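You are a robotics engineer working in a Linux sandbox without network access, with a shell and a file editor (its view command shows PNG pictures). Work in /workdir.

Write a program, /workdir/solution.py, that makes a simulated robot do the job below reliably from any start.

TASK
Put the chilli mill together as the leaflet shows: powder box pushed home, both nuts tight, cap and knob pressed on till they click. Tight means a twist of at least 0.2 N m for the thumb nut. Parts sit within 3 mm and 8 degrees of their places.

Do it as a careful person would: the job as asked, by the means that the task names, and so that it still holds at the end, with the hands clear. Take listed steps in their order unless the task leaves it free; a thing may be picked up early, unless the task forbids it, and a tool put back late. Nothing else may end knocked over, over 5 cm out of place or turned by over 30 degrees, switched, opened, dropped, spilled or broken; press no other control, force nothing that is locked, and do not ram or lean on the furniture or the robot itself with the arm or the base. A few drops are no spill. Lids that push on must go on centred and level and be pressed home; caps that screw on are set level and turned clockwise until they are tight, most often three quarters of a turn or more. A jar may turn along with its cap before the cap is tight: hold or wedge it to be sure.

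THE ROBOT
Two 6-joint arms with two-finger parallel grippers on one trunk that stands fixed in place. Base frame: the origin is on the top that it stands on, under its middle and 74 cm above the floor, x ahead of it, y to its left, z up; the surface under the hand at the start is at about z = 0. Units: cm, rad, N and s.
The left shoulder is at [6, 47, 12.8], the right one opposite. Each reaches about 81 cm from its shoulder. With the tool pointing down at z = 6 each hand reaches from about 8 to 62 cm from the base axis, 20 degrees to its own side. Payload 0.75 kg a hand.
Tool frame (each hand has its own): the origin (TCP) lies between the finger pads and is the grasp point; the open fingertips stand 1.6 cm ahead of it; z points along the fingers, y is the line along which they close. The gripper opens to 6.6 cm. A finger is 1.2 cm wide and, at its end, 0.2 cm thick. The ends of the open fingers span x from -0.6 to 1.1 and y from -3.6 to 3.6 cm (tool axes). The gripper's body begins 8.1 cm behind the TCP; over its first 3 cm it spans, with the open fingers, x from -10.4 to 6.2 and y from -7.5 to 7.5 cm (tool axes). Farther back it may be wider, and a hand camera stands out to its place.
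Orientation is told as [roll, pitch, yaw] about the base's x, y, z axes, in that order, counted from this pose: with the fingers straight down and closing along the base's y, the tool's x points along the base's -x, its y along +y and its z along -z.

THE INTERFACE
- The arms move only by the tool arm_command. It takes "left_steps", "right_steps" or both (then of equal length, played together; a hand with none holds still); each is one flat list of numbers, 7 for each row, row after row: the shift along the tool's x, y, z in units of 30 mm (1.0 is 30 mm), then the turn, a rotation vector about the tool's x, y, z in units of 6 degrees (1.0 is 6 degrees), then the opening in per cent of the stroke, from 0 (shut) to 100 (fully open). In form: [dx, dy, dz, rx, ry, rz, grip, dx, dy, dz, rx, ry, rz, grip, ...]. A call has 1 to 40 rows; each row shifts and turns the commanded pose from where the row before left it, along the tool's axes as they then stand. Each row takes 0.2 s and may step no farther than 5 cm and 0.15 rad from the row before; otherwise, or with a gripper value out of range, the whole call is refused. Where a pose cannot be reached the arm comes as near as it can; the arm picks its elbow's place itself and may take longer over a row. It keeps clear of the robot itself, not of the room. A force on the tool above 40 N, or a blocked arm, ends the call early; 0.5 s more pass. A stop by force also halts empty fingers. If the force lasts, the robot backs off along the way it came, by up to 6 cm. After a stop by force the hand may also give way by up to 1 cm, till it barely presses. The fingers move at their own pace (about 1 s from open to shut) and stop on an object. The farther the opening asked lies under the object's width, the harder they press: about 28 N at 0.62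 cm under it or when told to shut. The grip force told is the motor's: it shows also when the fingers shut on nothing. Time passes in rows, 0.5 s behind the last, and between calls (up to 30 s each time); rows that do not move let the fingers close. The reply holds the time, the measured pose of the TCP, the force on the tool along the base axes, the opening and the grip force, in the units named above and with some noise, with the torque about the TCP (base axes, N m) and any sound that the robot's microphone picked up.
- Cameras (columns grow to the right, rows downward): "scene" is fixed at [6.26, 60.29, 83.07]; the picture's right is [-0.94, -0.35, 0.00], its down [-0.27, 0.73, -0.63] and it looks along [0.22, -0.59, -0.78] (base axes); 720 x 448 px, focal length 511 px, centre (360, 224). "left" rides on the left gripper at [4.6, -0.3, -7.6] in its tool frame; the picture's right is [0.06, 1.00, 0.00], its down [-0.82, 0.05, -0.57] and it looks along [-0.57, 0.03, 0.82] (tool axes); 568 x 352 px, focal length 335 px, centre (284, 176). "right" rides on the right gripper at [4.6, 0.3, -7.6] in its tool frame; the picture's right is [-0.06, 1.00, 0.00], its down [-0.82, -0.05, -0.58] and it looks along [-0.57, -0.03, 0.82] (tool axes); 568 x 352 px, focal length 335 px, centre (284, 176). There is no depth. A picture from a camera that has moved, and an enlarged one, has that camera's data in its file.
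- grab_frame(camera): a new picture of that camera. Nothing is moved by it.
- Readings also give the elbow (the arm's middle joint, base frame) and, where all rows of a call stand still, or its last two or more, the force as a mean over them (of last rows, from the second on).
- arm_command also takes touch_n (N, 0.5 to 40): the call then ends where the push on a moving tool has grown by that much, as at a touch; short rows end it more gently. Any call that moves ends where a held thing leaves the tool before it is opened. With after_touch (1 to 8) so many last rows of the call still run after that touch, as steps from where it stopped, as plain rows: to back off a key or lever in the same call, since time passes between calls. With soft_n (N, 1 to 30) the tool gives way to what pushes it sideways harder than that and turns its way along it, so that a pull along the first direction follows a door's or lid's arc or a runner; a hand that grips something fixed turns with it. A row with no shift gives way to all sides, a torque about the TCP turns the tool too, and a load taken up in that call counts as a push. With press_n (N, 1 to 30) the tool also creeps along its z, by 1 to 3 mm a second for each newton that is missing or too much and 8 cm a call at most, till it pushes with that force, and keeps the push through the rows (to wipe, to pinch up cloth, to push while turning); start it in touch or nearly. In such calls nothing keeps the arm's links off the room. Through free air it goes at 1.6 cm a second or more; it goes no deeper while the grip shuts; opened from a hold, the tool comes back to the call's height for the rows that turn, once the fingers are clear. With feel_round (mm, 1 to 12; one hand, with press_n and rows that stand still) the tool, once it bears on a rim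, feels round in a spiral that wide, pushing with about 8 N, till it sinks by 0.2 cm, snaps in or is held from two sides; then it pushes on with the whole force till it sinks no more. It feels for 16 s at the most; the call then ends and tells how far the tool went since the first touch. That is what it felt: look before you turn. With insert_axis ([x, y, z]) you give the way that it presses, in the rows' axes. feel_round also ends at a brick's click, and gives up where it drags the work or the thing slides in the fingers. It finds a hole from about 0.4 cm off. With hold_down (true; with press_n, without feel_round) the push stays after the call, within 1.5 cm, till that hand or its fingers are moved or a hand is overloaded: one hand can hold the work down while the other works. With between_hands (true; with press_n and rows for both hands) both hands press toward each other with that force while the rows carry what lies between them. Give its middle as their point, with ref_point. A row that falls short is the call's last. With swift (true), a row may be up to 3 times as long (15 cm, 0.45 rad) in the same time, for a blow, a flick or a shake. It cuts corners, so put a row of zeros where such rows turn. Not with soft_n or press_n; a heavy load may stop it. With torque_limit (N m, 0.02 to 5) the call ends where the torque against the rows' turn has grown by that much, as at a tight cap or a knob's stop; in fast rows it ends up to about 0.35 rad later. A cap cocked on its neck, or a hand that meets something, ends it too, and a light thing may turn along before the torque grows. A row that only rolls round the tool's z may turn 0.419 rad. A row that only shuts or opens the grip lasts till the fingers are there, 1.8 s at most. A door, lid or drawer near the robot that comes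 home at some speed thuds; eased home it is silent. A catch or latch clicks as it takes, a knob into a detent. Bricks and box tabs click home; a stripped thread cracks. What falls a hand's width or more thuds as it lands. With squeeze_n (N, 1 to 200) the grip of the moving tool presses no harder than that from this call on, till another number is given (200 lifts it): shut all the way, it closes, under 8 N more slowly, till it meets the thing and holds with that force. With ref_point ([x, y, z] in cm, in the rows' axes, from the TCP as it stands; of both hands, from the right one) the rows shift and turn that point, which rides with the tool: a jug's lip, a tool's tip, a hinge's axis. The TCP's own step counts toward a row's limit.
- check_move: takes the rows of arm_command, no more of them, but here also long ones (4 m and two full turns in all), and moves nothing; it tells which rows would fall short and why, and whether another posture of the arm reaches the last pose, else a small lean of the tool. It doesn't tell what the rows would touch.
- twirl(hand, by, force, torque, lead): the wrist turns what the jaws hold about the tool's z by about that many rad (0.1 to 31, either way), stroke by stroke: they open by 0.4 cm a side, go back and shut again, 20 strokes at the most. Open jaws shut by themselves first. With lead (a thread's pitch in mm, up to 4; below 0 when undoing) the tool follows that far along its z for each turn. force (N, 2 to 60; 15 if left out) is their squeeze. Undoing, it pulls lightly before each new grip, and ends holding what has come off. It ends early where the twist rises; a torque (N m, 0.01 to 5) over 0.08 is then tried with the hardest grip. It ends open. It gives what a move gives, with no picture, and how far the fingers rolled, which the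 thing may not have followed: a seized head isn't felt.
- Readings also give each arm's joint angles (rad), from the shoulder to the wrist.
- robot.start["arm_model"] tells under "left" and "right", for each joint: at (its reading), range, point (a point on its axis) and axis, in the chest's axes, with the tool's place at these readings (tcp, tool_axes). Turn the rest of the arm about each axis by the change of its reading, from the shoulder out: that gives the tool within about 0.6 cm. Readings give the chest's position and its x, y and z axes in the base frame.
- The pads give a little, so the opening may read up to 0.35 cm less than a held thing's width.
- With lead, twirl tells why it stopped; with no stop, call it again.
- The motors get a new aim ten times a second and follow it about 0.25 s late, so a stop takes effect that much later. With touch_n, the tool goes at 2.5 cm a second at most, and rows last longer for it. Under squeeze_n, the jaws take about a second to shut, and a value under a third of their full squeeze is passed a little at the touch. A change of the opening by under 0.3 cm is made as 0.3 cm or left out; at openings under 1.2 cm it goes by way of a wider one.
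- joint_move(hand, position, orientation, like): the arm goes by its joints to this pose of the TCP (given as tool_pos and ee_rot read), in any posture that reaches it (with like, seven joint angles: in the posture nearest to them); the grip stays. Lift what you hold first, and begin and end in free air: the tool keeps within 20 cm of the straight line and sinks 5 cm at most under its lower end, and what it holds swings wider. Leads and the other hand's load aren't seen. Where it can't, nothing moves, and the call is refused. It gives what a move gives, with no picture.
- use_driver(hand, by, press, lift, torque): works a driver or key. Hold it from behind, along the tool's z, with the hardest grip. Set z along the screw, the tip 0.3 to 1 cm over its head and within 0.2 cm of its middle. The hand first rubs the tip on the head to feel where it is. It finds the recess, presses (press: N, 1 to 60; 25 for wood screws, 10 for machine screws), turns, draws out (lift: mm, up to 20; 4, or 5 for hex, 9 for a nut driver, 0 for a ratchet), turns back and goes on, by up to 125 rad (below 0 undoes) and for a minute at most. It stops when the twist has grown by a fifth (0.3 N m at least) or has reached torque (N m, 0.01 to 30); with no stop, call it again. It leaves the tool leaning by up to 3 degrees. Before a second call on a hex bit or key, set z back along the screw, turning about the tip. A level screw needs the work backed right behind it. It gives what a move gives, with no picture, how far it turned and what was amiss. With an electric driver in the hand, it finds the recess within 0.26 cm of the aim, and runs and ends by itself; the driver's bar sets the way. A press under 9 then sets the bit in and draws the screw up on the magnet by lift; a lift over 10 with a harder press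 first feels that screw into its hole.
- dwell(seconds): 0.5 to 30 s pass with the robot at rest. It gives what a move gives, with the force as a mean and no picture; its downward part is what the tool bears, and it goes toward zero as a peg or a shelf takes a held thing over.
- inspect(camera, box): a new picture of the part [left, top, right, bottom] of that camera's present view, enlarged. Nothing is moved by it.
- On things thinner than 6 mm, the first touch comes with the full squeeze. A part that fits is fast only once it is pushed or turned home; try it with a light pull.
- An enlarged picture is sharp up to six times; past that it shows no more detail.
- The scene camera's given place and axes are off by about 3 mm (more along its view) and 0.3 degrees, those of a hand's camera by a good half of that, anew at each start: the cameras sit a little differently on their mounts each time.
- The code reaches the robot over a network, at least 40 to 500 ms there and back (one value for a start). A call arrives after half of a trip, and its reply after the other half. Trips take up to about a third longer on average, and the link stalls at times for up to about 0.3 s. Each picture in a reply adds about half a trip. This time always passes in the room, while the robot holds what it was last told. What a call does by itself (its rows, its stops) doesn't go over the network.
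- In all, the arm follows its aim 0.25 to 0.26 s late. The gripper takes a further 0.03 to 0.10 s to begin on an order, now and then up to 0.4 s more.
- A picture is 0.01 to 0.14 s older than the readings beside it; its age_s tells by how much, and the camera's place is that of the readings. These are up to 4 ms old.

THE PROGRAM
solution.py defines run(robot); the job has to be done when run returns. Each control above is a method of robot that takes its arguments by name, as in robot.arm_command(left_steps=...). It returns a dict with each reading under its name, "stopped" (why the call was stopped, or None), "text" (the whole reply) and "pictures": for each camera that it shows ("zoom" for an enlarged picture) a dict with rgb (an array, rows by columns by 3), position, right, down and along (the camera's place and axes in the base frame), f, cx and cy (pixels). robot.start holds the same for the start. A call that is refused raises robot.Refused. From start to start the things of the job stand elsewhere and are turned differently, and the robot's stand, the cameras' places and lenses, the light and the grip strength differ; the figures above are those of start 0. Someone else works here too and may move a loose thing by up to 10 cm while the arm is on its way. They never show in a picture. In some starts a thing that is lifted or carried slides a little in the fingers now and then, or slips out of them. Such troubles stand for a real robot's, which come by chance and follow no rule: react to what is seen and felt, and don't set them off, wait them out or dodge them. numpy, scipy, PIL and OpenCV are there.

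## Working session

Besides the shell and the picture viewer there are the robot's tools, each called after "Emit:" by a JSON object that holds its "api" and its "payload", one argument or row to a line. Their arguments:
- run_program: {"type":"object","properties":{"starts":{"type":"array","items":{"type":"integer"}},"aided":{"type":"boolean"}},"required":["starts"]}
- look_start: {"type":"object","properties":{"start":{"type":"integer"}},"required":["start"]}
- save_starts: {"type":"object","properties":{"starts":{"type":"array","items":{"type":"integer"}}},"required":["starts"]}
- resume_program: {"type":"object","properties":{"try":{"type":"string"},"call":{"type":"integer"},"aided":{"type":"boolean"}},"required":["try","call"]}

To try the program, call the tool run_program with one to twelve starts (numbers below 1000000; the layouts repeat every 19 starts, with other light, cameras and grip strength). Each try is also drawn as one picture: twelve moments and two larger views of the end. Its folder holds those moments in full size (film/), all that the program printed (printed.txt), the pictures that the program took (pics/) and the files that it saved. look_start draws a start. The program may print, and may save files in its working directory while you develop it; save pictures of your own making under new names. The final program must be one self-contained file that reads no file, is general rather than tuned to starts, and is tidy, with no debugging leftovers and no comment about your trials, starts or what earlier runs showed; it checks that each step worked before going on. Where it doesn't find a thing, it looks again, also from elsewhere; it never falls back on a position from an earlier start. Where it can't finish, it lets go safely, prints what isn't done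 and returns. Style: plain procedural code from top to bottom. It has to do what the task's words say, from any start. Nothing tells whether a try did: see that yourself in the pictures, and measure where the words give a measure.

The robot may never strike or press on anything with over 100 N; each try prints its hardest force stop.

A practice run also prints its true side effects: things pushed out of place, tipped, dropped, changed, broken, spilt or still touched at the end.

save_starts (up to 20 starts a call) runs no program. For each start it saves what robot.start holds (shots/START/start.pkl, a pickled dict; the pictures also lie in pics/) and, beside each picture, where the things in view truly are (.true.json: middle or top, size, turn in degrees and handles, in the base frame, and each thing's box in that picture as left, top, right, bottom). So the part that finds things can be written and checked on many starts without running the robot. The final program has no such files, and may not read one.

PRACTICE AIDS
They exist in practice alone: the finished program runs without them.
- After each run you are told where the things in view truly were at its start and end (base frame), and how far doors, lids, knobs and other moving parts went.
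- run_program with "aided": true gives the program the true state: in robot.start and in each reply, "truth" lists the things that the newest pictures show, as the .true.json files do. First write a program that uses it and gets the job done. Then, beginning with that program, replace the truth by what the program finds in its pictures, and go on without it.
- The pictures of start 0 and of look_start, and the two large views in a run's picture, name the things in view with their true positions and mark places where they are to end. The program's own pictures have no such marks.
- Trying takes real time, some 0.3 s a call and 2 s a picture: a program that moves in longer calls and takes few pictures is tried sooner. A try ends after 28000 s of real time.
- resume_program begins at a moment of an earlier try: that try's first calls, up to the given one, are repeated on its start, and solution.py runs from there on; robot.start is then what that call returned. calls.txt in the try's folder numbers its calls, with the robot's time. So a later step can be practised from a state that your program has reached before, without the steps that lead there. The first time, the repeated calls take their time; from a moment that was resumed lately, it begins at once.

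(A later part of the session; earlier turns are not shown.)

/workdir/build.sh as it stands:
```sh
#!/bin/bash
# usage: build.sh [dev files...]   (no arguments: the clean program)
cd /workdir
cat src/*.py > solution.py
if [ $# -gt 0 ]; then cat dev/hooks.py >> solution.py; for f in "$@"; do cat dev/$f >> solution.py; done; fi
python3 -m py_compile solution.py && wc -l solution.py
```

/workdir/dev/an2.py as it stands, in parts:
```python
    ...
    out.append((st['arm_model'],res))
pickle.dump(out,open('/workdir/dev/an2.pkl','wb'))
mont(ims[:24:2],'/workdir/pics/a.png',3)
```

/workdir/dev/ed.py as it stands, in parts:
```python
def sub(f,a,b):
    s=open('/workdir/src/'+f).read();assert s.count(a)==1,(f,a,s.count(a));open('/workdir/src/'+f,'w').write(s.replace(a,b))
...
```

```bash
cd /workdir && cat src/70_taking.py src/75_fitting.py
```

```text
# ---------------------------------------------------------------- taking parts

ALL_ROUND = np.arange(16) * np.pi / 8
ACROSS = (0.0, np.pi)                       # facing along the posts, square to the view of the hand that watches
BESIDE_POSTS = (-2.3, -1.57, -0.85, 0.85, 1.57, 2.3)      # the facings at which a leaning hand clears them
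PAD = frame((-0.2, 0, 0))                   # the pads' middle lies a little to the side of the TCP


def upright_grips(height, yaws=ALL_ROUND):
    return [hand_pose((0, 0, height), yaw) @ PAD for yaw in yaws]


# For each part: the hand that fits it, the tool's possible poses on it, its width there, the ways that the tool
# may face at the mill, and the height over its seat at which it is brought in.
PARTS = {
    "box": {"hand": "left", "grips": [hand_pose((-1.9 * np.cos(yaw), -3.7, 3.0), yaw) for yaw in ACROSS], "width": 1.0},
    "spindle": {"hand": "left", "grips": upright_grips(9.6, ALL_ROUND[::4]), "width": 0.9, "facings": ACROSS, "over": 4.2},
    "ring": {"hand": "left", "grips": [hand_pose((0, 0, 2.6), yaw, 0.7) @ frame((-0.1, 0, -0.1)) for yaw in ALL_ROUND],
             "width": 4.2, "facings": (np.pi / 2,), "over": 13.3},
    "hopper": {"hand": "left", "width": 0.25, "facings": (0.0,), "over": 12.3,
               "grips": [frame(yaw=yaw) @ frame((0, -4.15, 4.8), turn([0.27, 0, 0]) @ FINGERS_DOWN) @ PAD
                         for yaw in ALL_ROUND]},
    "bar": {"hand": "right", "grips": upright_grips(1.1, ACROSS), "width": 2.4, "facings": ACROSS, "over": 6.7},
    "nut": {"hand": "right", "grips": [hand_pose((0, 0, 1.9), yaw) for yaw in ALL_ROUND], "width": 2.6,
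            "facings": ACROSS, "over": 2.8},
    "spacer": {"hand": "right", "grips": upright_grips(1.9), "width": 1.9, "facings": ACROSS, "over": 6.0},
    "crank": {"hand": "right", "grips": upright_grips(2.2, ACROSS), "width": 2.0, "facings": ACROSS, "over": 4.0},
    "cap": {"hand": "right", "grips": upright_grips(2.05), "width": 1.8, "facings": ACROSS, "over": 2.5},
    "knob": {"hand": "right", "grips": upright_grips(3.2), "width": 2.65, "facings": ACROSS, "over": 4.0},
}


def along(pose, distance):
    return pose @ frame((0, 0, distance))


def held_pose(hand):
    return tool(hand) @ state["arms"][hand]["held"]["pose"]


def tool_for(hand, pose):
    """Where the tool has to be for the held part to have this pose."""
    return pose @ inverse(state["arms"][hand]["held"]["pose"])


def strain(hand, poses):
    """How awkward it is for the arm to take up these poses."""
    cost = 0.0
    for pose in poses:
        joints = posture(hand, pose)
        if joints is None:
            return np.inf
        cost += max(0, stretch(hand, pose) - 54) ** 2 / 10 + 0.3 * joints[3] ** 2 + 0.1 * joints[5] ** 2
    return cost


def neighbours(hand, name, view, pose):
    """Points on what stands round a part: the mill, the tray's rim, the empty stand and other loose parts in the view."""
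    points = [surface(built(), mill_place()), surface(SHAPES["tray"], state["things"][hand + " tray"])]
    points[1][:, 2] = np.where(points[1][:, 2] > points[1][:, 2].mean(), TRAY_RIM, 0.0)
    if name == "spindle" and upright(pose):
        state["things"]["stand"] = pose
    elif "stand" in state["things"]:
        points.append(surface(SHAPES["stand"][:1], state["things"]["stand"]))
    loose = {kind_of(part) for part in SEATS if part not in state["fitted"] and part != name
             and PARTS[kind_of(part)]["hand"] == hand}
    for kind in sorted(loose):
        near = spot(view, kind, lambda spots: np.abs(np.linalg.norm((spots - pose[:3, 3])[:, :2], axis=1) - 9) < 7)
        if near is not None:
            points.append(surface(SHAPES[sought_as(kind, near)], near))
    return np.vstack(points)


def crowding(pose, opening, points):
    """How badly the hand at this pose comes too near the points."""
    points = carry(inverse(pose), points)
    gap = min(np.maximum(solid["corners"].min(0) - points, points - solid["corners"].max(0)).max(1).min()
              for solid in hand_shape(opening))
    return 10 * max(0, 1.0 - gap) ** 2


def seat_of(name):
    """A part's place in the mill's frame. The knob's follows the crank, which droops a little."""
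    if name == "knob" and "crank" in state["fitted"]:
        return frame(carry(state["fitted"]["crank"], (PIN_X, 0, 2.7)) - 2.0 * UP)
    return SEATS[name]


def seats_for(name, grip, facings):
    """The turns of the part's seat at which the tool, in this grip, faces one of these ways."""
    return [frame(seat_of(name)[:3, 3], yaw=yaw - facing(grip)) for yaw in facings] if facings else [seat_of(name)]


def awkwardness(hand, pose, width, points, failed):
    """The cost of gripping at this pose of the tool: for the arm, for what stands near, and if the like has failed."""
    return (strain(hand, [pose, shifted(pose, 3 * UP)]) + crowding(pose, width + 1.6, points)
            + crowding(along(pose, -3.5), STROKE, points)
            + sum(4.0 for tried in failed if np.linalg.norm(twist_between(tried, pose)[3:]) < 0.6))


def best_grip(hand, name, pose, points, failed):
    """The grip and the turn of the seat that suit the arm best, both where the part lies and at the mill, and their cost."""
    part, choices = PARTS[kind_of(name)], []
    for grip in grips_for(kind_of(name), pose):
        here = awkwardness(hand, pose @ grip, part["width"], points, failed)
        for seat in seats_for(name, grip, part.get("facings") if upright(pose) else BESIDE_POSTS):
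            there = mill_place() @ seat @ grip
            choices.append((here + strain(hand, [there, shifted(there, part.get("over", 2) * UP)]), grip, seat, here))
    cost, grip, seat, here = min(choices, key=lambda choice: choice[0])
    return grip, seat, here if cost < np.inf else cost


def seen_at(view, kind, guess, shift, height, tilt=None):
    """The part's pose if the view shows it near the guess, else None."""
    found = fit_thing(view, kind, guess, shift, height, tilt)
    return found["pose"] if rating(view, kind, found) > least_rating(kind, guess, True) else None


def holds(hand, width):
    return -0.4 < state["arms"][hand]["width"] - width < 0.25


def grasp(hand, name, pose, grip, width):
    """Close in on a part by sight and shut the fingers on it where it is that wide; tells whether it is in the hand."""
    kind, opening = kind_of(name), width + 1.6
    travel(hand, within_reach(hand, along(pose @ grip, -7)), HIGH - 4, opening=STROKE)
    pose = seen_at(look(hand), kind, pose, 0.6, 0.3)
    if pose is None:
        return None
    slide(hand, within_reach(hand, along(pose @ grip, -3.5)))
    pose = seen_at(look(hand), kind, pose, 0.25, 0.25)
    if pose is None:
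        return None
    set_fingers(hand, opening)
    short = creep(hand, pose @ grip, way=(pose @ grip)[:3, 2], gaps=(2.2, 1.3, 0.6, 0.25, 0.0), beyond=0.2)
    if short < (0.4 if upright(pose) and kind != "bar" else 0.9):       # by what lies low, the fingertips may meet the tray
        set_fingers(hand, 0, squeeze_n=200)
    if holds(hand, width):
        grip = along(grip, -short) if short > 0.3 else grip
        state["arms"][hand]["held"] = {"name": name, "pose": inverse(grip), "width": width, "from": pose}
        slide(hand, within_reach(hand, shifted(tool(hand), 3.5 * UP)), step=0.9)
        if holds(hand, width):
            return True
    let_go(hand, opening, -5 * tool(hand)[:3, 2])
    return False


def glint_on_hub(view, pose):
    """How much lighter than the rest the lightest part of the crank's hub is: much, where the pin is taken for it."""
    x, y = np.meshgrid(*[np.linspace(-0.7, 0.7, 12)] * 2)
    lightness = sample(view["tones"], project(view, carry(pose, np.dstack([x, y, 0 * x + 1.55]))))[..., 0]
    return np.percentile(lightness, 92) - np.percentile(lightness, 40)


def study_crank(hand, rough):
    """The crank's pose by a closer look, or None: it may lie aslant, and from afar its two ends look alike."""
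    centre = np.array([PIN_X / 2, 0, 0.7])
    middle = carry(rough, centre)
    lookout(hand, *middle[:2])
    view, best, pose = look(hand, middle, 3.0), 1.0, None
    for half_turn in (0, np.pi):
        for cant in (0.0, -0.4, 0.4):
            guess = frame(middle, yaw=yaw_of(rough) + half_turn) @ frame(axes=turn([cant, 0, 0])) @ frame(-centre)
            found = fit_thing(view, "crank", guess, 0.6, 0.7)
            merit = rating(view, "crank", found) - glint_on_hub(view, found["pose"])
            if merit > best:
                best, pose = merit, found["pose"]
    return pose


def settled(kind, roll):
    """The roll nearest to this one at which the part rests."""
    return min([0.0, *TUMBLES.get(kind, ())], key=lambda rest: abs(wrap(rest - roll)))


def roll_of(kind, pose):
    return settled(kind, np.arctan2(pose[2, 1], pose[2, 2]))


def moves_for(kind, pose):
    """The ways to lay a part better: a grip, the part's width in it, the roll at which it is let go, and a cost.

    A fallen part is set up by a hand that leans one way to take it and the other way to let it go, or is only shifted."""
    if upright(pose):
        return [(frame((PIN_X, 0, 0)) @ grip, 0.7, 0.0, 3 * abs(grip[1, 1])) for grip in upright_grips(3.05, ALL_ROUND[::2])]
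    roll = roll_of(kind, pose)
    pinches, wide, long = TUMBLES[kind][roll]
    side, level, tips, moves = np.sign(roll), frame(axes=turn([-roll, 0, 0])), PAD @ frame((0, 0, -1.0)), []
    righted = roll - side * min(abs(roll) - 0.05, 1.42 if wide else 0.9)
    if wide:
        for lean, let_go_at, cost in ((0.8, righted, 0), (-0.58, righted, 0), (0.3, roll, 3), (-0.3, roll, 3), (0, roll, 4)):
            leaning = level @ hand_pose((0, 0, 0), np.pi / 2 * (side if lean >= 0 else -side), lean) @ tips
            moves += [(pinch @ leaning, wide, let_go_at, cost) for pinch in pinches]
    if long:
        pinch = frame((0, SHAPES[kind][0]["profile"][-1, 0], long / 2)) if wide else pinches[0]      # over the bore
        moves += [(pinch @ level @ hand_pose((0, 0, 0), yaw) @ tips, long, roll if wide else righted, 3.5) for yaw in ACROSS]
    return moves


def grips_for(kind, pose):
    """The grips that take a part on from this pose: to its seat if it stands, else to stand."""
    if upright(pose):
        return PARTS[kind]["grips"]
    return [grip for grip, _, let_go_at, _ in moves_for(kind, pose) if let_go_at != roll_of(kind, pose)]


def bare_places(hand, view, size):
    """Places on the tray where the view shows nothing round a thing of this size, or least; each with the share not bare."""
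    bare = cv2.blur(painted(view, PAINTS["tray"]).astype(np.float32), (5, 5)) > 0.8
    x, y = np.meshgrid(*[np.linspace(-half, half, int(3 * half)) for half in size[:2] / 2 + 1.8])
    ground, tray, places = np.dstack([x, y, 0 * x + TRAY_FLOOR]).reshape(-1, 3), state["things"][hand + " tray"], []
    for x, y in np.mgrid[-10:11:2, -12:13:2].reshape(2, -1).T:
        for yaw in ALL_ROUND[::2]:
            if np.all(np.abs(carry(frame((x, y, 0), yaw=yaw), ground)[:, :2]) < (13, 14.5)):
                place = frame((*carry(tray, (x, y, 0))[:2], 0), yaw=yaw_of(tray) + yaw)
                pixels = project(view, carry(place, ground))
                column, row = pixels[in_sight(view, pixels)].astype(int).T
                places.append((1 - bare[row, column].sum() / len(ground), place))
    mixed = [places[index] for index in np.random.default_rng(0).permutation(len(places))]
    return sorted(mixed, key=lambda place: place[0])[:100]


def lay_better(hand, name, view, pose, points, failed):
    """Move a part that lies badly to a bare place: a fallen one so that it stands, the crank so that its hub is free."""
    kind = kind_of(name)
    grip, width, roll, _ = min(moves_for(kind, pose),
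                               key=lambda move: awkwardness(hand, pose @ move[0], move[1], points, failed) + move[3])
    if posture(hand, pose @ grip) is None:
        raise Trouble("the %s lies out of reach" % name)
    lowered, rest = lying(kind, roll), lying(kind, settled(kind, roll))
    next_grips = grips_for(kind, rest)
    next_grips = next_grips[::len(next_grips) // 5 + 1]

    def cost(share, place):
        away = twist_between(pose @ grip, place @ lowered @ grip)
        return (60 * share + awkwardness(hand, place @ lowered @ grip, width, points, ())
                + min(awkwardness(hand, place @ rest @ then, width, points, ()) for then in next_grips)
                + 0.3 * np.linalg.norm(away[3:]) + 0.03 * np.linalg.norm(away[:3]))

    size = np.ptp(surface(SHAPES[kind], rest), axis=0)
    place = min(bare_places(hand, view, size), key=lambda choice: cost(*choice))[1]
    outcome = grasp(hand, name, pose, grip, width)
    if outcome:
        goal = tool_for(hand, place @ lowered)
        travel(hand, shifted(goal, 1.8 * UP), 9.0 if upright(pose) else HIGH - 4, step=2.2)
        creep(hand, goal, foot(hand), gaps=(1.0, 0.5, 0.0), within=0.5)
        let_go(hand, width + 1.6, -5 * tool(hand)[:3, 2])
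    failed[:] = [] if outcome else failed + [pose @ grip] * (outcome is False)
    return outcome


def take(hand, name):
    """Find a part, lay it better if need be, and pick it up; tells its seat, turned to suit the grip."""
    kind, failed, laid = kind_of(name), [], 0
    for attempt in range(12):
        if failed or attempt > laid + 1:
            state["upset"].add(kind)
        view, pose = search_for(hand, kind)
        points = neighbours(hand, name, view, pose)
        pose = study_crank(hand, pose) if kind == "crank" and upright(pose) else pose
        if pose is None:
            continue
        grip, seat, cost = best_grip(hand, name, pose, points, failed)
        if upright(pose):
            badly = kind == "crank" and (cost > 1.5 + 3 * laid or tilt_of(pose) > 0.2)
        else:
            badly = kind != "spindle" or cost > 3 + 3 * laid
        if badly:
            laid += bool(lay_better(hand, name, view, pose, points, failed))
            continue
        insist(cost < np.inf, "the %s lies out of reach" % name)
        outcome = grasp(hand, name, pose, grip, PARTS[kind]["width"])
        if outcome:
            return seat
        failed += [pose @ grip] * (outcome is False)
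    raise Trouble("the %s could not be picked up" % name)


# ---------------------------------------------------------------- bringing a held part to its seat

def watch_mill(hand, point):
    """Set this hand's camera on a point of the mill, from its own side, while the other hand works there."""
    make_room(other(hand))
    yaw = yaw_of(mill_place()) + SIDE[hand] * np.pi / 2
    leans = (0.3, 0.4, 0.5) if point[2] < 8 else (0.6, 0.5, 0.7, 0.4)
    if not any(watch(hand, carry(mill_place(), point), yaw + swing, 31, leans) for swing in (0, 0.3, -0.3)):
        raise Trouble("the %s hand cannot watch the mill" % hand)
    set_mill_place(mill_place(), 0.5, 0.03)
    if sight_mill(look(hand)) is None:
        raise Trouble("the mill is not to be seen")
    state["watcher"] = (hand, point)


def anchor(view):
    """Set the view's camera so that it shows the mill just where that is taken to be, if it shows enough of it."""
    found = fit_mill(view)
    if found["share"] < 0.4 or found["count"] < 25:
        return False
    view["camera"] = mill_place() @ inverse(found["pose"]) @ view["camera"]
    return True


def both_views(hand):
    """An enlarged view from the other hand, which watches, and this hand's own: those that show the mill."""
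    watched = look(other(hand), carry(mill_place(), state["watcher"][1]), 1.8)
    sight_mill(watched, learning=False)
    return [view for view in (watched, look(hand)) if anchor(view)]


def measure(views, name, guess, doubt):
    mill = (built(name), mill_place())
    return fit(views, SHAPES[kind_of(name)], guess, doubt, lambda view: in_the_way(view, name) + [mill])


def grip_doubt(hand, slip):
    """The doubt of the held part's pose: a little all round, and `slip` in the plane of the finger pads.

    The box's droop is left out: it shows badly from behind, and the mill's ledge takes it up."""
    rocking = 0 if state["arms"][hand]["held"]["name"] == "box" else slip / 8
    motion = lever(held_pose(hand)[:3, 3] - tool(hand)[:3, 3]) @ np.kron(np.eye(2), tool(hand)[:3, :3])
    return spread(0.12, 0.006) + motion @ spread((slip, 0, slip), (rocking, slip / 4, slip / 12)) @ motion.T


def gauge(hand):
    """Measure how the held part lies toward the mill; tells whether it was seen in the hand."""
    held, views = state["arms"][hand]["held"], both_views(hand)
    firm, slipped = (measure(views, held["name"], held_pose(hand), grip_doubt(hand, slip)) for slip in (0.04, 0.4))
    found = slipped if slipped["share"] > firm["share"] + 0.06 else firm
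    seen = holds(hand, held["width"]) and found["count"] > 11 and found["share"] > (0.27 if found["count"] > 40 else 0.38)
    if seen:
        held["pose"] = inverse(tool(hand)) @ found["pose"]
    return seen


def above(hand, seat, height):
    """The tool's pose that holds the part that high over its seat."""
    return tool_for(hand, shifted(mill_place() @ seat, height * UP))


def height_over(hand, seat):
    return held_pose(hand)[2, 3] - seat[2, 3]


def bring(hand, name, seat):
    """Carry the held part in from the hand's own side, to hang over its seat."""
    hover = within_reach(hand, above(hand, seat, PARTS[kind_of(name)]["over"] + SAG))
    travel(hand, shifted(hover, -8 * SIDE[hand] * mill_place()[:3, 1]), hover[2, 3])
    slide(hand, hover, step=2.0)
    view = look(hand)
    found = fit_mill(view)
    if found["share"] > 0.55 and found["count"] > 25:
        learn(view, found)


def foot(hand):
    return state["arms"][hand]["held"]["pose"][:3, 3]


def sink(hand, seat, height, step, within, give):
    """Creep down till the held part is that high over its seat, keeping its foot over the seat."""
    count = max(1, int(np.ceil((height_over(hand, seat) - height) / step)))
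    creep(hand, above(hand, seat, height), foot(hand), gaps=step * np.arange(count)[::-1], within=within, give=give)


def enter(hand, seat, mouth, wide, swing):
    """Lower the held part into a fit that begins `mouth` over its seat.

    On the rim it is rubbed round lightly, in circles of up to `wide`, and turned to and fro by up to `swing`."""
    sink(hand, seat, mouth + 0.15, 0.35, 0.1 if wide >= 0.25 else 0.3, 0.04)
    nudge(hand, [above(hand, seat, mouth - depth) for depth in (0.1, 0.4)], foot(hand), give=0.03, rest=1)
    rounds = 3 if swing else 1
    for share in (0.0, 0.3, 0.55, 0.8, 1.0):
        height = height_over(hand, seat)
        if height < mouth - 0.22:
            return True
        ring = [shifted(seat, share * wide * heading(rounds * angle)) @ frame(yaw=share * swing * np.sin(angle))
                for angle in np.linspace(0, 2 * np.pi, 12 * rounds + 2 if share else 0)]
        poses = [above(hand, place, height - (0.1 if share else 0.25)) for place in ring + [seat]]
        nudge(hand, poses, foot(hand), RUBBING if share else FINE, 0.06, rest=1)
    return height_over(hand, seat) < mouth - 0.22


def lower(hand, seat, height):
    """Go straight down from where the fit has taken the part, till it is that high over its seat."""
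    goal = shifted(tool(hand), (height - height_over(hand, seat)) * UP)
    nudge(hand, line(tool(hand), goal, 0.4), foot(hand))
    nudge(hand, [goal], foot(hand), give=0.03, rest=1)


def place_of(hand, name, seat):
    """The pose in the mill's frame of a part that lies at or near its seat, or None if it isn't seen there."""
    views = both_views(hand)
    close, askew = (measure(views, name, mill_place() @ seat, doubt)
                    for doubt in (spread(0.2, 0.025), spread((0.25, 0.25, 0.6), (0.13, 0.13, 0.1))))
    found = askew if askew["share"] > close["share"] + 0.1 else close
    return inverse(mill_place()) @ found["pose"] if found["share"] > 0.38 else None


def seated(hand, name, seat, proud=0.0):
    """Look, twice if need be, whether the part lies at its seat or up to `proud` over it; if so, note where it is.

    The knob's seat leans with the crank, and is known less well than the others."""
    seat, slack = (state["fitted"]["crank"] @ frame((PIN_X, 0, 0.7)), 1.5) if name == "knob" else (seat, 1.0)
    seat = shifted(seat, proud / 2 * UP)
    for _ in range(2):
        pose = place_of(hand, name, seat)
        if pose is not None:
            miss = inverse(seat) @ pose
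            aside, height = np.linalg.norm(miss[:2, 3]), abs(miss[2, 3]) - proud / 2
            if aside < 0.27 * slack and height < 0.35 * slack and tilt_of(miss) < 0.1 * slack:
                state["fitted"][name] = pose
                return True
    return False
```

```bash
cd /workdir && cat src/80_steps.py src/90_run.py; cat dev/sum.sh; cat dev/hooks.py
```

```text
# ---------------------------------------------------------------- the steps of the leaflet

# For each part that goes on from above: the height over its seat at which it is first measured, the fits that it
# passes on its way down (height, width of the search, turn of the search), and the height at which it is let go.
WAYS_DOWN = {
    "spindle": (4.2, [(1.6, 0.25, 0)], -0.1),
    "ring": (3.5, [(0.8, 0.25, 0)], 0.1),
    "hopper": (4.5, [(1.3, 0.25, 0)], -0.05),
    "bar": (6.7, [(5.75, 0.25, 0), (4.35, 0.15, 0), (2.75, 0.15, 0)], -0.05),
    "nut": (2.8, [(1.15, 0.25, 0)], 0.35),
    "spacer": (6.0, [(5.05, 0.25, 0), (3.65, 0.15, 0), (2.05, 0.15, 0)], 0.0),
    "crank": (4.0, [(3.0, 0.25, 0), (1.6, 0.15, 0.8)], 0.0),
    "cap": (2.5, [(1.45, 0.25, 0)], 0.45),
    "knob": (4.0, [(2.0, 0.25, 0)], 0.55),
}
STUDS = 1.85                                # how high the studs stand over the posts
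ROLL_END = 2.7                              # how far the last joint turns either way in a stroke
NUT_GAP = 3.5                               # at this opening the fingers clear both the nut and the spindle
TIGHT = 0.22                                # N m as read: what the task asks, and the wrist's own friction
BOX_CORNER = np.array([3.6, 5.8, 0.0])      # the corner of the box that goes in first


def onto_studs(hand, seat):
    """Lower the bar along the spindle till both studs are in its holes; one that misses tips the bar in the fingers."""
    for wide in (0.0, 0.14, 0.28):
        sink(hand, seat, STUDS + 0.15, 0.35, 0.3, 0.04)
        spiral = [above(hand, shifted(seat, wide * share * heading(13 * share)) @ frame(yaw=wide / 8 * np.sin(19 * share)),
                        STUDS + 0.1 - 0.65 * share) for share in np.linspace(0, 1, 30 if wide else 3)]
        nudge(hand, spiral, foot(hand), RUBBING if wide else FINE, 0.05, rest=1)
        if gauge(hand) and height_over(hand, seat) + POST_X * abs(held_pose(hand)[2, 0]) < STUDS - 0.12:
            return True
        slide(hand, above(hand, seat, STUDS + 0.9), 0.5)
        gauge(hand)
    return False


def go_down(hand, name, seat):
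    """Measure the held part over its seat and lower it through its fits; tells whether it went through them all."""
    near, fits, rest = WAYS_DOWN[kind_of(name)]
    if abs(height_over(hand, seat) - near) > 0.6:
        slide(hand, above(hand, seat, near), 1.5)
    insist(gauge(hand) or gauge(hand), "the %s is not seen in the hand" % name)
    sink(hand, seat, fits[0][0] + 0.7, 0.5, 0.3, 0.015)
    insist(gauge(hand) or gauge(hand), "the %s is not seen in the hand" % name)
    if not all(enter(hand, seat, mouth, wide, swing) for mouth, wide, swing in fits):
        return False
    if name == "bar" and not onto_studs(hand, seat):
        return False
    lower(hand, seat, rest)
    return True


def lift_off(hand, height):
    """Draw the held part straight up till its foot is that high over the table."""
    relax(hand)
    draw(hand, max(height - held_pose(hand)[2, 3], 0.3) * UP, 0.8)


def lies_home(hand, name, seat):
    """Whether the lowered part, still in the fingers, is down and level."""
    gauge(hand)
    return height_over(hand, seat) < WAYS_DOWN[kind_of(name)][2] + 0.55 and tilt_of(held_pose(hand)) < 0.1


def put_on(hand, name, seat):
    """Lower the part that hangs over the mill into its place, with a new start if it catches while it is held.

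    The later starts are aimed a little aside, as the part may be measured wrongly in the same way each time."""
    for aside in ((0, 0), (0, 0), (0, 0.12), (0, -0.12), (0.12, 0), (-0.12, 0)):
        aim = shifted(seat, (*aside, 0))
        home = go_down(hand, name, aim) and (kind_of(name) == "nut" or lies_home(hand, name, aim))
        if home or not holds(hand, state["arms"][hand]["held"]["width"]):
            return
        lift_off(hand, seat[2, 3] + WAYS_DOWN[kind_of(name)][0])
    raise Trouble("the %s does not go into its place" % name)


def leave(hand, name):
    return let_go(hand, PARTS[kind_of(name)]["width"] + (0.8 if name == "ring" else 1.3), -6.5 * tool(hand)[:3, 2])


def take_again(hand, held, grip):
    """Take hold of a part on the mill once more, with the tool at this pose."""
    slide(hand, within_reach(hand, along(grip, -2.5)), 1.5)
    creep(hand, grip, way=grip[:3, 2], gaps=(1.6, 0.8, 0.3, 0.0), within=0.1)
    set_fingers(hand, 0, squeeze_n=200)
    state["arms"][hand]["held"] = held
    insist(holds(hand, held["width"]), "the %s is not in its place" % held["name"])


def fit_loose(hand, name, proud=0.0):
    """Lay a part in its place, or up to `proud` over it; tells its seat and where the hand let go."""
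    seat = take(hand, name)
    held = dict(state["arms"][hand]["held"])
    bring(hand, name, seat)
    for _ in range(3):
        put_on(hand, name, seat)
        release = leave(hand, name)
        if seated(hand, name, seat, proud):
            return seat, release
        pose = place_of(hand, name, shifted(seat, (proud / 2 + 0.5) * UP))
        take_again(hand, dict(held), release if pose is None else mill_place() @ pose @ inverse(held["pose"]))
        lift_off(hand, seat[2, 3] + WAYS_DOWN[kind_of(name)][0])
    raise Trouble("the %s does not stay in its place" % name)


def box_at(hand, depth, height, aside=0.0, yaw=0.0):
    """The tool's pose that holds the box, nose down a little, with a far corner that deep in the mill and that far aside."""
    corner = frame((BOX_CORNER[0] + aside, FACE_Y + depth, 1.6 + height), turn(yaw * UP) @ turn([-0.03, 0, 0]))
    return tool_for(hand, mill_place() @ corner @ frame(-BOX_CORNER))


def start_box(hand):
    """Feed the held box into its opening, or draw it out again; tells whether it went in.

    It is set on the ledge askew, goes in with one corner, is laid against that side of the opening and is straightened."""
    slide(hand, box_at(hand, -2.4, 1.1, -0.45, 0.16), 1.0)
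    insist(gauge(hand) or gauge(hand), "the box is not seen in the hand")
    corner = carry(state["arms"][hand]["held"]["pose"], BOX_CORNER)
    creep(hand, box_at(hand, -0.45, 1.1, -0.45, 0.16), corner, mill_place()[:3, 1], gaps=(1.1, 0.5, 0.0), within=0.12)
    for stop in ((-0.45, -0.25, -0.45, 0.16), (0.65, -0.25, -0.45, 0.16), (0.65, -0.25, 0.6, 0.16),
                 (1.1, -0.2, 0.5, 0.08), (2.4, -0.15, 0.1, 0.0)):
        slide(hand, box_at(hand, *stop), 0.4)
    if gauge(hand) and carry(inverse(mill_place()) @ held_pose(hand), BOX_CORNER * (0, 1, 0))[1] > FACE_Y + 1.4:
        return True
    draw(hand, -5 * mill_place()[:3, 1] + 0.2 * UP, 0.8)
    return False


def push_box(hand):
    """Push the box home with a fingertip on either side of its knob, and look whether it is there."""
    def pushing(depth):
        return mill_place() @ hand_pose((0, FACE_Y - 0.6 + depth, 3.9), np.pi / 2, 0.6) @ frame((0.3, 0, -1.5))

    travel(hand, pushing(-6.5), 12, opening=3.4)
    slide(hand, pushing(-0.6), 1.0)
    for depth in (-0.3, 0.0, 0.3, 0.6):
        follow(hand, [pushing(depth)], allow=FINE)
    draw(hand, -6 * tool(hand)[:3, 2], 2.5)
    slide(hand, mill_place() @ hand_pose((0, FACE_Y - 8, 14), np.pi / 2, 0.25), opening=STROKE)
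    axes = np.kron(np.eye(2), mill_place()[:3, :3])
    sliding = axes @ spread((0.05, 0.5, 0.02), (0.004, 0.004, 0.01)) @ axes.T
    views = both_views(hand)
    found = measure(views, "box", mill_place() @ SEATS["box"], sliding)
    return found["share"] > 0.33 and (inverse(mill_place()) @ found["pose"])[1, 3] > SEATS["box"][1, 3] - 0.2


def fit_box(hand, name):
    seat = take(hand, name)
    travel(hand, box_at(hand, -4.5, 1.6, -0.45, 0.16), 10)
    insist(start_box(hand) or start_box(hand), "the box does not go into the mill")
    slide(hand, box_at(hand, 5.4, -0.15), 1.0)
    leave(hand, name)
    state["fitted"][name] = seat
    insist(any(push_box(hand) for _ in range(3)), "the box is not home")


def shift_grip(hand, nut, roll_to):
    """Let go of the nut, roll the wrist back above it and set the fingers round it anew, by sight; tells where it is."""
    set_fingers(hand, NUT_GAP)
    draw(hand, nut + 3.7 * UP - tool(hand)[:3, 3], 1.0)
    roll(hand, roll_to - state["arms"][hand]["joints"][5], NUT_GAP)
    seen = seen_at(look(hand), "nut", frame(nut), 0.4, 0.25)
    nut = nut if seen is None else seen[:3, 3]
    creep(hand, hand_pose(nut + 2.05 * UP, facing(tool(hand))), gaps=(0.9, 0.3, 0.0), within=0.12, give=0.025, beyond=0.2)
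    return nut


def tighten(hand):
    """Turn the nut on in small steps with the hardest grip; tells the greatest twist that it has taken."""
    twists = [0.0]
    while len(twists) < 13 and twists[-1] < 0.35:
        twists.append(roll(hand, 0.04, 0, squeeze_n=200)[hand + "_moment"][2])
    return np.sort(twists)[-2:].mean()


def screw_down(hand, name, seat):
    """Run the nut down its stud in long strokes of the wrist and tighten it; tells the twist that it has taken."""
    arm, twists, stiff = state["arms"][hand], [], False
    nut, arm["held"] = held_pose(hand)[:3, 3], None
    relax(hand)
    for stroke in range(18):
        nut = shift_grip(hand, nut, 0.0 if stiff else -ROLL_END)
        twist = tighten(hand) if stiff else 0.0
        if twist > 0.14:
            twists.append(twist)
            if twist > 0.29 or len(twists) == 3:
                break
            roll(hand, 0.4, 0, squeeze_n=200)
            continue
        reply = roll(hand, ROLL_END - arm["joints"][5], 0, squeeze_n=14, torque_limit=0.12)
        stiff = bool(reply["stopped"]) or reply[hand + "_moment"][2] > 0.14 or stroke > 8
        if holds(hand, PARTS["nut"]["width"]):
            state["fitted"][name] = seat
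        elif name not in state["fitted"]:
            break
    return max(twists, default=0.0)


def fit_nut(hand, name):
    seat = take(hand, name)
    bring(hand, name, seat)
    put_on(hand, name, seat)
    twist = screw_down(hand, name, seat)
    leave(hand, name)
    insist(twist > TIGHT and seated(hand, name, seat), "the %s is not tight" % name)


def point_crank(hand):
    """Turn the crank by its hub till it points to the mill's back."""
    fitted = state["fitted"]
    for turns_left in range(4, -1, -1):
        found = measure(both_views(hand), "crank", mill_place() @ fitted["crank"], spread(0.08, (0.035, 0.035, 0.12)))
        fitted["crank"] = inverse(mill_place()) @ found["pose"]
        miss = wrap(yaw_of(SEATS["crank"]) - yaw_of(fitted["crank"]))
        if found["share"] > 0.35 and abs(miss) < (0.035 if turns_left > 2 else 0.07 if turns_left else 0.11):
            return
        if found["share"] > 0.35 and turns_left:
            hub = mill_place() @ hand_pose(SEATS["crank"][:3, 3] + 2.2 * UP, yaw_of(fitted["crank"]) + np.pi)
            travel(hand, within_reach(hand, shifted(hub, 4.5 * UP)), 0, opening=4.0)
            if creep(hand, hub, gaps=(2.8, 1.5, 0.6, 0.0), within=0.1) < 0.4:
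                roll(hand, -miss, 0, squeeze_n=14)
                fitted.update({name: frame(yaw=miss) @ fitted[name] for name in ("crank", "knob") if name in fitted})
            let_go(hand, 3.6, 5 * UP)
    raise Trouble("the crank does not point to the mill's back")


def fit_crank(hand, name):
    fit_loose(hand, name)
    point_crank(hand)


def set_on_pin(hand, name):
    """Set a part that has to be pressed home on its pin, and note where the shut fingertips would meet its top."""
    seat, release = fit_loose(hand, name, 0.8)
    top = seat[2, 3] + 0.25 + SHAPES[name][0]["profile"][:, 1].max()
    state["touches"][name] = hand_pose((*release[:2, 3], top + FINGERTIP), facing(release))
    return seat


def press(hand, name):
    """Set the shut fingertips on a part and press ever harder; tells whether it has clicked."""
    touch, clicks = state["touches"][name], state["clicks"]
    travel(hand, within_reach(hand, shifted(touch, 2.2 * UP)), 0)
    set_fingers(hand, 0)
    creep(hand, touch, (0, 0, FINGERTIP), gaps=(0.9, 0.4, 0.0))
    for _ in range(28):
        if state["clicks"] > clicks or state["reading"]["stopped"]:
            break
        nudge(hand, [frame((*touch[:2, 3], tool(hand)[2, 3] - 0.3), touch[:3, :3])], (0, 0, FINGERTIP), rest=1)
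    relax(hand)
    draw(hand, touch[:3, 3] + 2.8 * UP - tool(hand)[:3, 3], 1.0)
    set_fingers(hand, STROKE)
    return state["clicks"] > clicks


def fit_cap(hand, name):
    clicks = state["clicks"]
    seat = set_on_pin(hand, name)
    clicked = state["clicks"] > clicks or any(press(hand, name) for _ in range(3))
    insist(clicked and seated(hand, name, seat), "the cap has not clicked home")


def squeeze_knob(hand, seat):
    """Press the knob home between a finger on its top and one under the crank; tells whether it has clicked.

    Pressed from above alone, the crank would lever the cap off."""
    clicks, knob = state["clicks"], carry(mill_place() @ seat, 0.4 * UP)
    approach = yaw_of(mill_place()) - np.pi / 2 + 0.6
    grip = hand_pose(1.5 * UP, approach, np.pi / 2) @ frame(yaw=np.pi / 2) @ PAD
    level = along(shifted(grip, knob), -7)
    upright = hand_pose(level[:3, 3] + 8.5 * UP, approach - np.pi / 2)
    way = line(upright, shifted(level, 5 * UP)) + line(shifted(level, 5 * UP), level)
    travel(hand, within_reach(hand, upright), 0, opening=STROKE)
    follow(hand, way)
    for _ in range(3):
        seen = seen_at(look(hand), "knob", frame(knob), 0.7, 0.7, 0.04)
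        if seen is not None:
            slide(hand, along(shifted(grip, seen[:3, 3]), -3.5), 1.5)
            seen = seen_at(look(hand), "knob", seen, 0.25, 0.25, 0.04)
        if seen is not None:
            creep(hand, shifted(grip, seen[:3, 3]), way=grip[:3, 2], gaps=(2.4, 1.5, 0.7, 0.0), within=0.08)
            play(hand, [], opening=0, rest=4, squeeze_n=200)
            set_fingers(hand, STROKE)
        draw(hand, ((level[:3, 3] - tool(hand)[:3, 3]) @ grip[:3, 2]) * grip[:3, 2], 1.5)
        if state["clicks"] > clicks:
            break
    follow(hand, way[::-1] + [within_reach(hand, upright)])
    return state["clicks"] > clicks


def fit_knob(hand, name):
    point_crank(hand)
    clicks, pops = state["clicks"], state["pops"]
    seat = set_on_pin(hand, name)
    clicked = state["clicks"] > clicks or squeeze_knob(hand, seat) or any(press(hand, name) for _ in range(2))
    insist(clicked, "the knob has not clicked home")
    insist(state["pops"] == pops or any(press(hand, "cap") for _ in range(3)), "the cap has come loose")
    travel(hand, within_reach(hand, shifted(state["touches"]["cap"], 5.5 * UP)), 0, opening=STROKE)
    point_crank(hand)
    insist(seated(hand, name, seat_of(name)), "the knob is not in its place")


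# ---------------------------------------------------------------- the whole job

# The parts in the leaflet's order, each with its step and the point of the mill that the other hand watches meanwhile.
STEPS = [
    ("box", fit_box, (0, -6, 6)),
    ("spindle", fit_loose, (0, 0, 11)),
    ("ring", fit_loose, (0, 0, 11)),
    ("hopper", fit_loose, (0, 0, 11)),
    ("bar", fit_loose, (0, 0, 15)),
    ("first nut", fit_nut, (0, 0, 15)),
    ("second nut", fit_nut, (0, 0, 15)),
    ("spacer", fit_loose, (0, 0, 15)),
    ("crank", fit_crank, (0, 0, 17)),
    ("cap", fit_cap, (0, 0, 17)),
    ("knob", fit_knob, (0, 0, 17)),
]


def put_back(hand):
    """Lay what the hand holds back where it was taken from."""
    held = state["arms"][hand]["held"]
    if held and holds(hand, held["width"]):
        if np.linalg.norm(held_pose(hand)[:2, 3] - mill_place()[:2, 3]) < 9:
            lift_off(hand, SEATS[held["name"]][2, 3] + PARTS[kind_of(held["name"])].get("over", 0) + SAG)
        travel(hand, tool_for(hand, shifted(held["from"], 2.5 * UP)), max(tool(hand)[2, 3], 10), step=2.5)
        creep(hand, tool_for(hand, held["from"]), foot(hand), gaps=(1.8, 1.0, 0.4, 0.0))
    if held:
        leave(hand, held["name"])


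def do_step(name, step, point):
    hand = PARTS[kind_of(name)]["hand"]
    for tries_left in (3, 2, 1, 0):
        try:
            if "spindle" not in state["fitted"]:
                place_mill()
            if state["watcher"] != (other(hand), point):
                watch_mill(other(hand), point)
            return step(hand, name)
        except Trouble:
            state["upset"].add(kind_of(name))
            put_back(hand)
            if not tries_left or name in state["fitted"]:
                raise


def run(robot):
    set_up(robot)
    to_do = list(STEPS)
    try:
        survey()
        while to_do:
            do_step(*to_do[0])
            to_do.pop(0)
        print("The mill is put together.")
    except (Trouble, robot.Refused) as trouble:
        print("Stopped: %s. Not done: %s." % (trouble, ", ".join(step[0] for step in to_do)))
    for hand in HANDS:
        try:
            put_back(hand)
            make_room(hand)
        except (Trouble, robot.Refused) as trouble:
            print("The %s hand is not clear: %s." % (hand, trouble))
#!/bin/bash
# sum.sh RUN : troubles of each try
cd /workdir; for d in $(ls -dv runs/$1_*); do echo "$d $(tail -1 $d/printed.txt | cut -c1-120) [$(tail -1 $d/log.txt | cut -c1-10)]"; grep -E "TROUBLE|Traceback|Error|AGAIN|LIFTOFF|start_box False|grasp .* (False|None)|  ! |squeeze" $d/log.txt | grep -v -E "force changed by as much|'heard: snap'\]" | sed 's/arm_command //; s/; cp is now.*//' | cut -c1-${2:-130} | head -${3:-14}; done

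# ================= development hooks =================
import pickle, time, traceback, os
np.set_printoptions(precision=2,suppress=True,linewidth=200)
LOG=open('log.txt','a'); _t0=time.time(); _n=[0]
def note(*a):
    print('%4d %5.0f'%(_n[0],state['reading']['clock'] if state else 0),*a,file=LOG,flush=True)
def show(T):
    if T is None: return 'None'
    if T[2,2]<0: return '<%.2f %.2f %.2f y%.1f t%.1f>'%(*T[:3,3],np.degrees(np.arctan2(-T[0,1],T[1,1])),np.degrees(tilt_of(T)))
    return '(%.2f %.2f %.2f y%.1f t%.1f)'%(*T[:3,3],np.degrees(yaw_of(T)),np.degrees(tilt_of(T)))
def overlay(view,items,gap=4):
    im=np.ascontiguousarray(view['rgb'][...,::-1]).copy()
    cs,_=cv2.findContours(view['covered'],cv2.RETR_LIST,cv2.CHAIN_APPROX_SIMPLE);cv2.drawContours(im,cs,-1,(255,100,0),1)
    for i,(sh,T,oth) in enumerate(items):
        e=visible_edges(view,sh,T,oth,gap=gap)
        for a in e['pixels']: im[int(a[1]),int(a[0])]=[(0,255,0),(255,255,0),(255,0,255),(0,255,255)][i%4]
    return im
TRUTH={};NUTS=[]
NAMES={'mill':'chilli mill','box':'powder box','spindle':'burr spindle','ring':'ring burr','hopper':'brass hopper','bar':'red bridge bar','nut':'thumb nut','spacer':'white spacer','crank':'black crank','cap':'domed cap','knob':'wooden crank knob','stand':'burr spindle'}
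class Spy:
    def __init__(s,r): s.r=r; s.start=r.start; s.Refused=r.Refused; s.keep(r.start)
    def keep(s,o):
        n=[t for t in o.get('truth',[]) if t['name']=='thumb nut']
        if n: NUTS[:]=n
        for t in o.get('truth',[]): TRUTH[t['name']]=dict(t,n=_n[0])
    def __getattr__(s,k):
        def f(**a):
            _n[0]+=1
            o=getattr(s.r,k)(**a); s.keep(o)
            ex=[l[:400].replace('the commanded pose','cp').replace('the force on the tool','force') for l in o['text'].split('\n') if l and not l.startswith(('clock','left_','right_','chest','taken','left joints','right joints','stops so far')) and 'times; it has' not in l]
            if (o['stopped'] or ex) and 'torque grew' not in str(ex): note('   !',k,{x:(np.round(y,2).tolist() if not isinstance(y,str) else y) for x,y in a.items() if 'steps' not in x},[e[:110] for e in ex],repr(o['stopped'])[:60])
            return o
        return f
def truth(n):
    n=kind_of(n);t=TRUTH.get(NAMES.get(n,n))
    if n=='nut': return [(t['centre'],t['yaw'],t['tilt']) for t in NUTS]
    return t and (t['centre'],t['yaw'],t['tilt'],t['foot_top_z'],'@%d'%t['n'])
def rel(n):
    m=TRUTH.get('chilli mill');n=kind_of(n)
    ts=NUTS if n=='nut' else [TRUTH.get(NAMES[n])]
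    if not m or not ts or not ts[0]: return ''
    M=inverse(frame(m['centre'][:2]+[0],yaw=np.radians(m['yaw'])))
    return 'REL '+' '.join('%s y%d t%d z%s'%(carry(M,t['centre'])[:2],wrap(t['yaw']-m['yaw'],360),t['tilt'],t['foot_top_z']) for t in ts)
_fit=fit;_hv=hand_view;LAST=[]
def flush(keep=0):
    while len(LAST)>keep:
        v=LAST.pop(0);cv2.imwrite('o%04d.jpg'%v['n'],overlay(dict(v,camera=np.eye(4)),v['items'][-4:]),[1,92])
def hand_view(h,p):
    flush(2);v=_hv(h,p);v['n']=_n[0];v['items']=[];LAST.append(v)
    pickle.dump(({k:v[k] for k in ('camera','tool','hand','white','covered')},{k:p[k] for k in ('rgb','f','cx','cy')},dict(TRUTH),state['arms'][h]['held'],dict(state['fitted']),mill_place(),state['arms'][h]['width']),open('v%04d.pkl'%_n[0],'wb'))
    return v
def fit(views,shape,guess,doubt,others=lambda v:()):
    f=_fit(views,shape,guess,doubt,others);f['moved']=twist_between(guess,f['pose'])
    for v in views:
        C=inverse(v['camera']);v['last']=f
        v['items']=[i for i in v['items'] if i[0][0] is not shape[0]]+[(shape,C@f['pose'],[(s,C@T) for s,T in others(v)])]
    return f
_sm=sight_mill
def sight_mill(view,learning=True):
    p=_sm(view,learning);f=view.get('last')
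    if learning or view.get('sur',9)>2: note('  mill',view['hand'][0],'%.2f %d s%.1f'%(f['share'],f['count'],view.get('sur',0)),f['moved'][:3],show(p),TRUTH and truth('mill')[:2] if 'chilli mill' in TRUTH else '')
    return p
def save(tag):
    keep={k:v for k,v in state.items() if k not in('robot','reading')}
    pickle.dump((keep,_n[0],TRUTH),open('state_%s.pkl'%tag,'wb'));note('SAVED',tag)
def restore(robot,path):
    keep,n,T=pickle.load(open(path,'rb'));state.clear();state.update(keep,robot=robot);state.setdefault('clicks',0);state.setdefault('pops',0);state.setdefault('watcher',None);state.setdefault('touches',{});state.setdefault('upset',set());_n[0]=n;TRUTH.update(T);take_reading(robot.start)

def inm(T): return show(inverse(mill_place())@T) if T is not None else None
_an=anchor
def anchor(view):
    c=view['camera'].copy();r=_an(view);f=view['last'];view['an']='%.2f/%d'%(f['share'],f['count']);return r
_me=measure;MEAS=[]
def measure(views,name,guess,doubt):
    f=_me(views,name,guess,doubt);MEAS.append('%.2f/%d %s'%(f['share'],f['count'],inm(f['pose'])));MEAS[:]=MEAS[-2:];f['views']=views;VIEWS[:]=views
    if not GAUGING[0]: note('  meas',name,inm(guess),'->',MEAS[-1],rel(name),' '.join(v['hand'][0]+v.get('an','') for v in views))
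    return f
_ga=gauge;GAUGING=[0];VIEWS=[]
def gauge(h):
    b=inm(held_pose(h));n=state['arms'][h]['held']['name'];GAUGING[0]=1
    r=_ga(h);GAUGING[0]=0;note('  gauge',n,b,'->',*MEAS,rel(n),' '.join(v['hand'][0]+v.get('an','') for v in VIEWS));return r
def st(tag,h):
    note(tag,inm(held_pose(h)) if state['arms'][h]['held'] else inm(tool(h)),state['reading'].get(h+'_mean force',state['reading'][h+'_force']),state['arms'][h]['width'])
_fm=fit_mill
def fit_mill(view,slack=0.):
    f=_fm(view,slack);view['sur']=f['surprise'];return f
_pl=play;TRACE=[0]
def play(h,path,*a,**k):
    q0=state['arms'][h]['joints'];r=_pl(h,path,*a,**k)
    if TRACE[0] and len(path):
        A=state['arms'][h];M=mill_place()[:3,:3];t=twist_between(forward(h,path[-1]+joint_offsets(h))[0],tool(h))
        note('      .',inm(held_pose(h) if A['held'] else tool(h)),'e',t[:3]@M,'A' if np.all(k.get('allow',1)==1) else 'f','dq',((path[-1]-q0)*1000).round().astype(int)[1:5],'miss',((A['joints']-path[-1])*1000).round().astype(int)[1:5],'lag',(A['lag']*1000).round().astype(int)[1:3],r[h+'_force'][2])
    return r
_bg=best_grip
def best_grip(h,name,P,pts,failed):
    g,s,c=_bg(h,name,P,pts,failed)
    if failed!=(): note('  grip',name,show(P),truth(name),show(P@g),'cost %.1f crowd %.1f'%(c,crowding(P@g,PARTS[kind_of(name)]['width']+1.6,pts)))
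    return g,s,c
_sa=seen_at
def seen_at(v,k,g,a,b,tilt=None):
    P=_sa(v,k,g,a,b,tilt);note('    seen',k,show(v['last']['pose']),'%.2f'%rating(v,k,v['last']),'' if P is not None else 'NOT THERE');return P
_gr=grasp
SHUT=[0,0]
def grasp(h,name,P,g,w):
    SHUT[:]=0,0;r=_gr(h,name,P,g,w);note('  grasp',name,w,r,'shut %.2f short %.2f'%tuple(SHUT));return r
_cr=creep
def creep(*a,**k):
    SHUT[1]=_cr(*a,**k);return SHUT[1]
_en=enter
def enter(h,seat,mouth,*a,**k):
    n=_n[0];r=_en(h,seat,mouth,*a,**k);st('  enter %.2f %s in %d calls'%(mouth,r,_n[0]-n),h)
    if not r:
        look(other(h),held_pose(h)[:3,3],4.0);note('   STUCK',rel(state['arms'][h]['held']['name']),rel('spindle'))
    return r
_lo=lower
def lower(h,*a):
    _lo(h,*a);st('  lowered',h)
_ro=roll
def roll(h,a,o,**k):
    r=_ro(h,a,o,**k)
    if o==0: ROLLS.append('%.2f:%.2f%s'%(a,r[h+'_moment'][2],'S' if r['stopped'] else '')+('/%d'%r[h+'_finger_force'] if ROLLS and ROLLS[-1][:4]!='0.04' else '')+(' z%.1f'%tool(h)[2,3] if a>.1 else ''))
    return r
ROLLS=[];_sd=screw_down
def screw_down(h,name,seat):
    ROLLS.clear();r=_sd(h,name,seat);note('  screw','%.2f'%r,' '.join(ROLLS));return r
_os=onto_studs
def onto_studs(h,seat):
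    r=_os(h,seat);st('  studs %s'%r,h);return r
_sq=squeeze_knob
def squeeze_knob(h,seat):
    TRACE[0]=1;r=_sq(h,seat);TRACE[0]=0;note('  squeeze',r,rel('cap'),rel('knob'));return r
_sf=set_fingers
def set_fingers(h,o,**k):
    if TRACE[0]: note('    fingers',state['arms'][h]['width'],state['reading'][h+'_finger_force'],state['reading'][h+'_force'])
    w=_sf(h,o,**k)
    if o==0: SHUT[0]=w
    return w
_ta=take_again
def take_again(*a):
    note('  AGAIN');return _ta(*a)
_lf=lift_off
def lift_off(*a):
    note('  LIFTOFF');return _lf(*a)
_sb=start_box
def start_box(h):
    r=_sb(h);note('  start_box',r);return r
_ds=do_step
def do_step(name,*a):
    try: _ds(name,*a)
    finally: note('==',name,rel(name)[:60] if 'nut' not in name else rel(name))
    save(name.replace(' ','_'))
_pb=put_back
def put_back(h):
    if 'Trouble' in traceback.format_exc(): note('TROUBLE',traceback.format_exc().strip().split('\n')[-1])
    _pb(h)
def pose_txt(P): return 'None' if P is None else '(%.1f %.1f %.1f roll %.2f pitch %.2f xyaw %.0f)'%(*P[:3,3],np.arctan2(P[2,1],P[2,2]),np.arcsin(P[2,0]),np.degrees(np.arctan2(P[1,0],P[0,0])))
_ft=fit_thing;CAND=[]
def fit_thing(v,k,g,*a):
    f=_ft(v,k,g,*a);CAND.append((v,k,g,f));del CAND[:-20];return f
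_sp=spot
def spot(v,k,*a,**kw):
    CAND.clear();P=_sp(v,k,*a,**kw)
    if kw.get('fallen'):
        b={}
        for _,_,g,f in CAND: r='%.1f'%np.arctan2(g[2,1],g[2,2]);b[r]=max(b.get(r,0),rating(v,k,f))
        note('  spot',k,pose_txt(P),' '.join('%s:%.2f'%x for x in b.items()),truth(k))
    return P
_lb=lay_better
def lay_better(h,name,view,P,pts,failed):
    note('  LAY',name,pose_txt(P),' '.join('%.1f'%(awkwardness(h,P@m[0],m[1],pts,failed)+m[3]) for m in moves_for(kind_of(name),P)))
    return _lb(h,name,view,P,pts,failed)
_run=run
def run(robot):
    try: _run(Spy(robot))
    except Exception: note(traceback.format_exc());print('CRASH')
    flush()
```

```bash
cd /workdir && python3 - <<'E'
import sys; sys.path.insert(0,'/workdir/dev')
from ed import *
sub('80_steps.py','return found["share"] > 0.33 and','return found["share"] > 0.3 and')
sub('75_fitting.py','if found["share"] > 0.38 else None','if found["share"] > 0.42 else None')
E
./build.sh none.py; cat dev/c7.py | head -50; df -h /workdir | tail -1; free -m
```

```text
2350 solution.py
import re,glob,collections,numpy as np,sys
R=collections.defaultdict(list)
for f in sorted(glob.glob('/workdir/runs/0[45]*/log.txt')):
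    r=f.split('/')[3]
    if int(r[:3])<int(sys.argv[1]): continue
    for l in open(f):
        w=l.split()
        if len(w)<4: continue
        if w[2] in('gauge','meas'):
            name=w[4] if w[3] in('first','second') else w[3]
            sh=[(float(a),int(b)) for a,b in re.findall(r' (\d\.\d\d)/(\d+) \(',l)]
            R[w[2]+' '+name].append((max(s for s,_ in sh),max(c for _,c in sh),r,w[0]))
            an=re.findall(r' ([lr])(\d\.\d\d)/(\d+)',l)
            own='l' if name in('box','spindle','ring','hopper') else 'r'
            for h,s,c in an: R['anchor %s %s'%('own' if h==own else 'watch',name)].append((float(s),int(c),r,w[0]))
            if len(an)<2: R['lost view '+name].append((0,0,r,w[0]))
        if w[2]=='mill': R['sight'].append((float(w[4]),int(w[5]),r,w[0]))
        if w[2]=='seen': R['seen '+w[3]].append((float(w[9]),0,r,w[0]))
for k in sorted(R):
    a=sorted(R[k]);s=np.array([x[0] for x in a])
    print('%-22s n%4d'%(k,len(a)),np.percentile(s,[2,10,50]).round(2),'mincount',min(x[1] for x in a),' '.join('%.2f/%d@%s:%s'%(x[0],x[1],x[2].replace('_start','/'),x[3]) for x in a[:3]))
/dev/vda        252G  7.6G   74G  10% /
               total        used        free      shared  buff/cache   available
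Mem:            3984         344        3042          13         844        3640
Swap:              0           0           0
```

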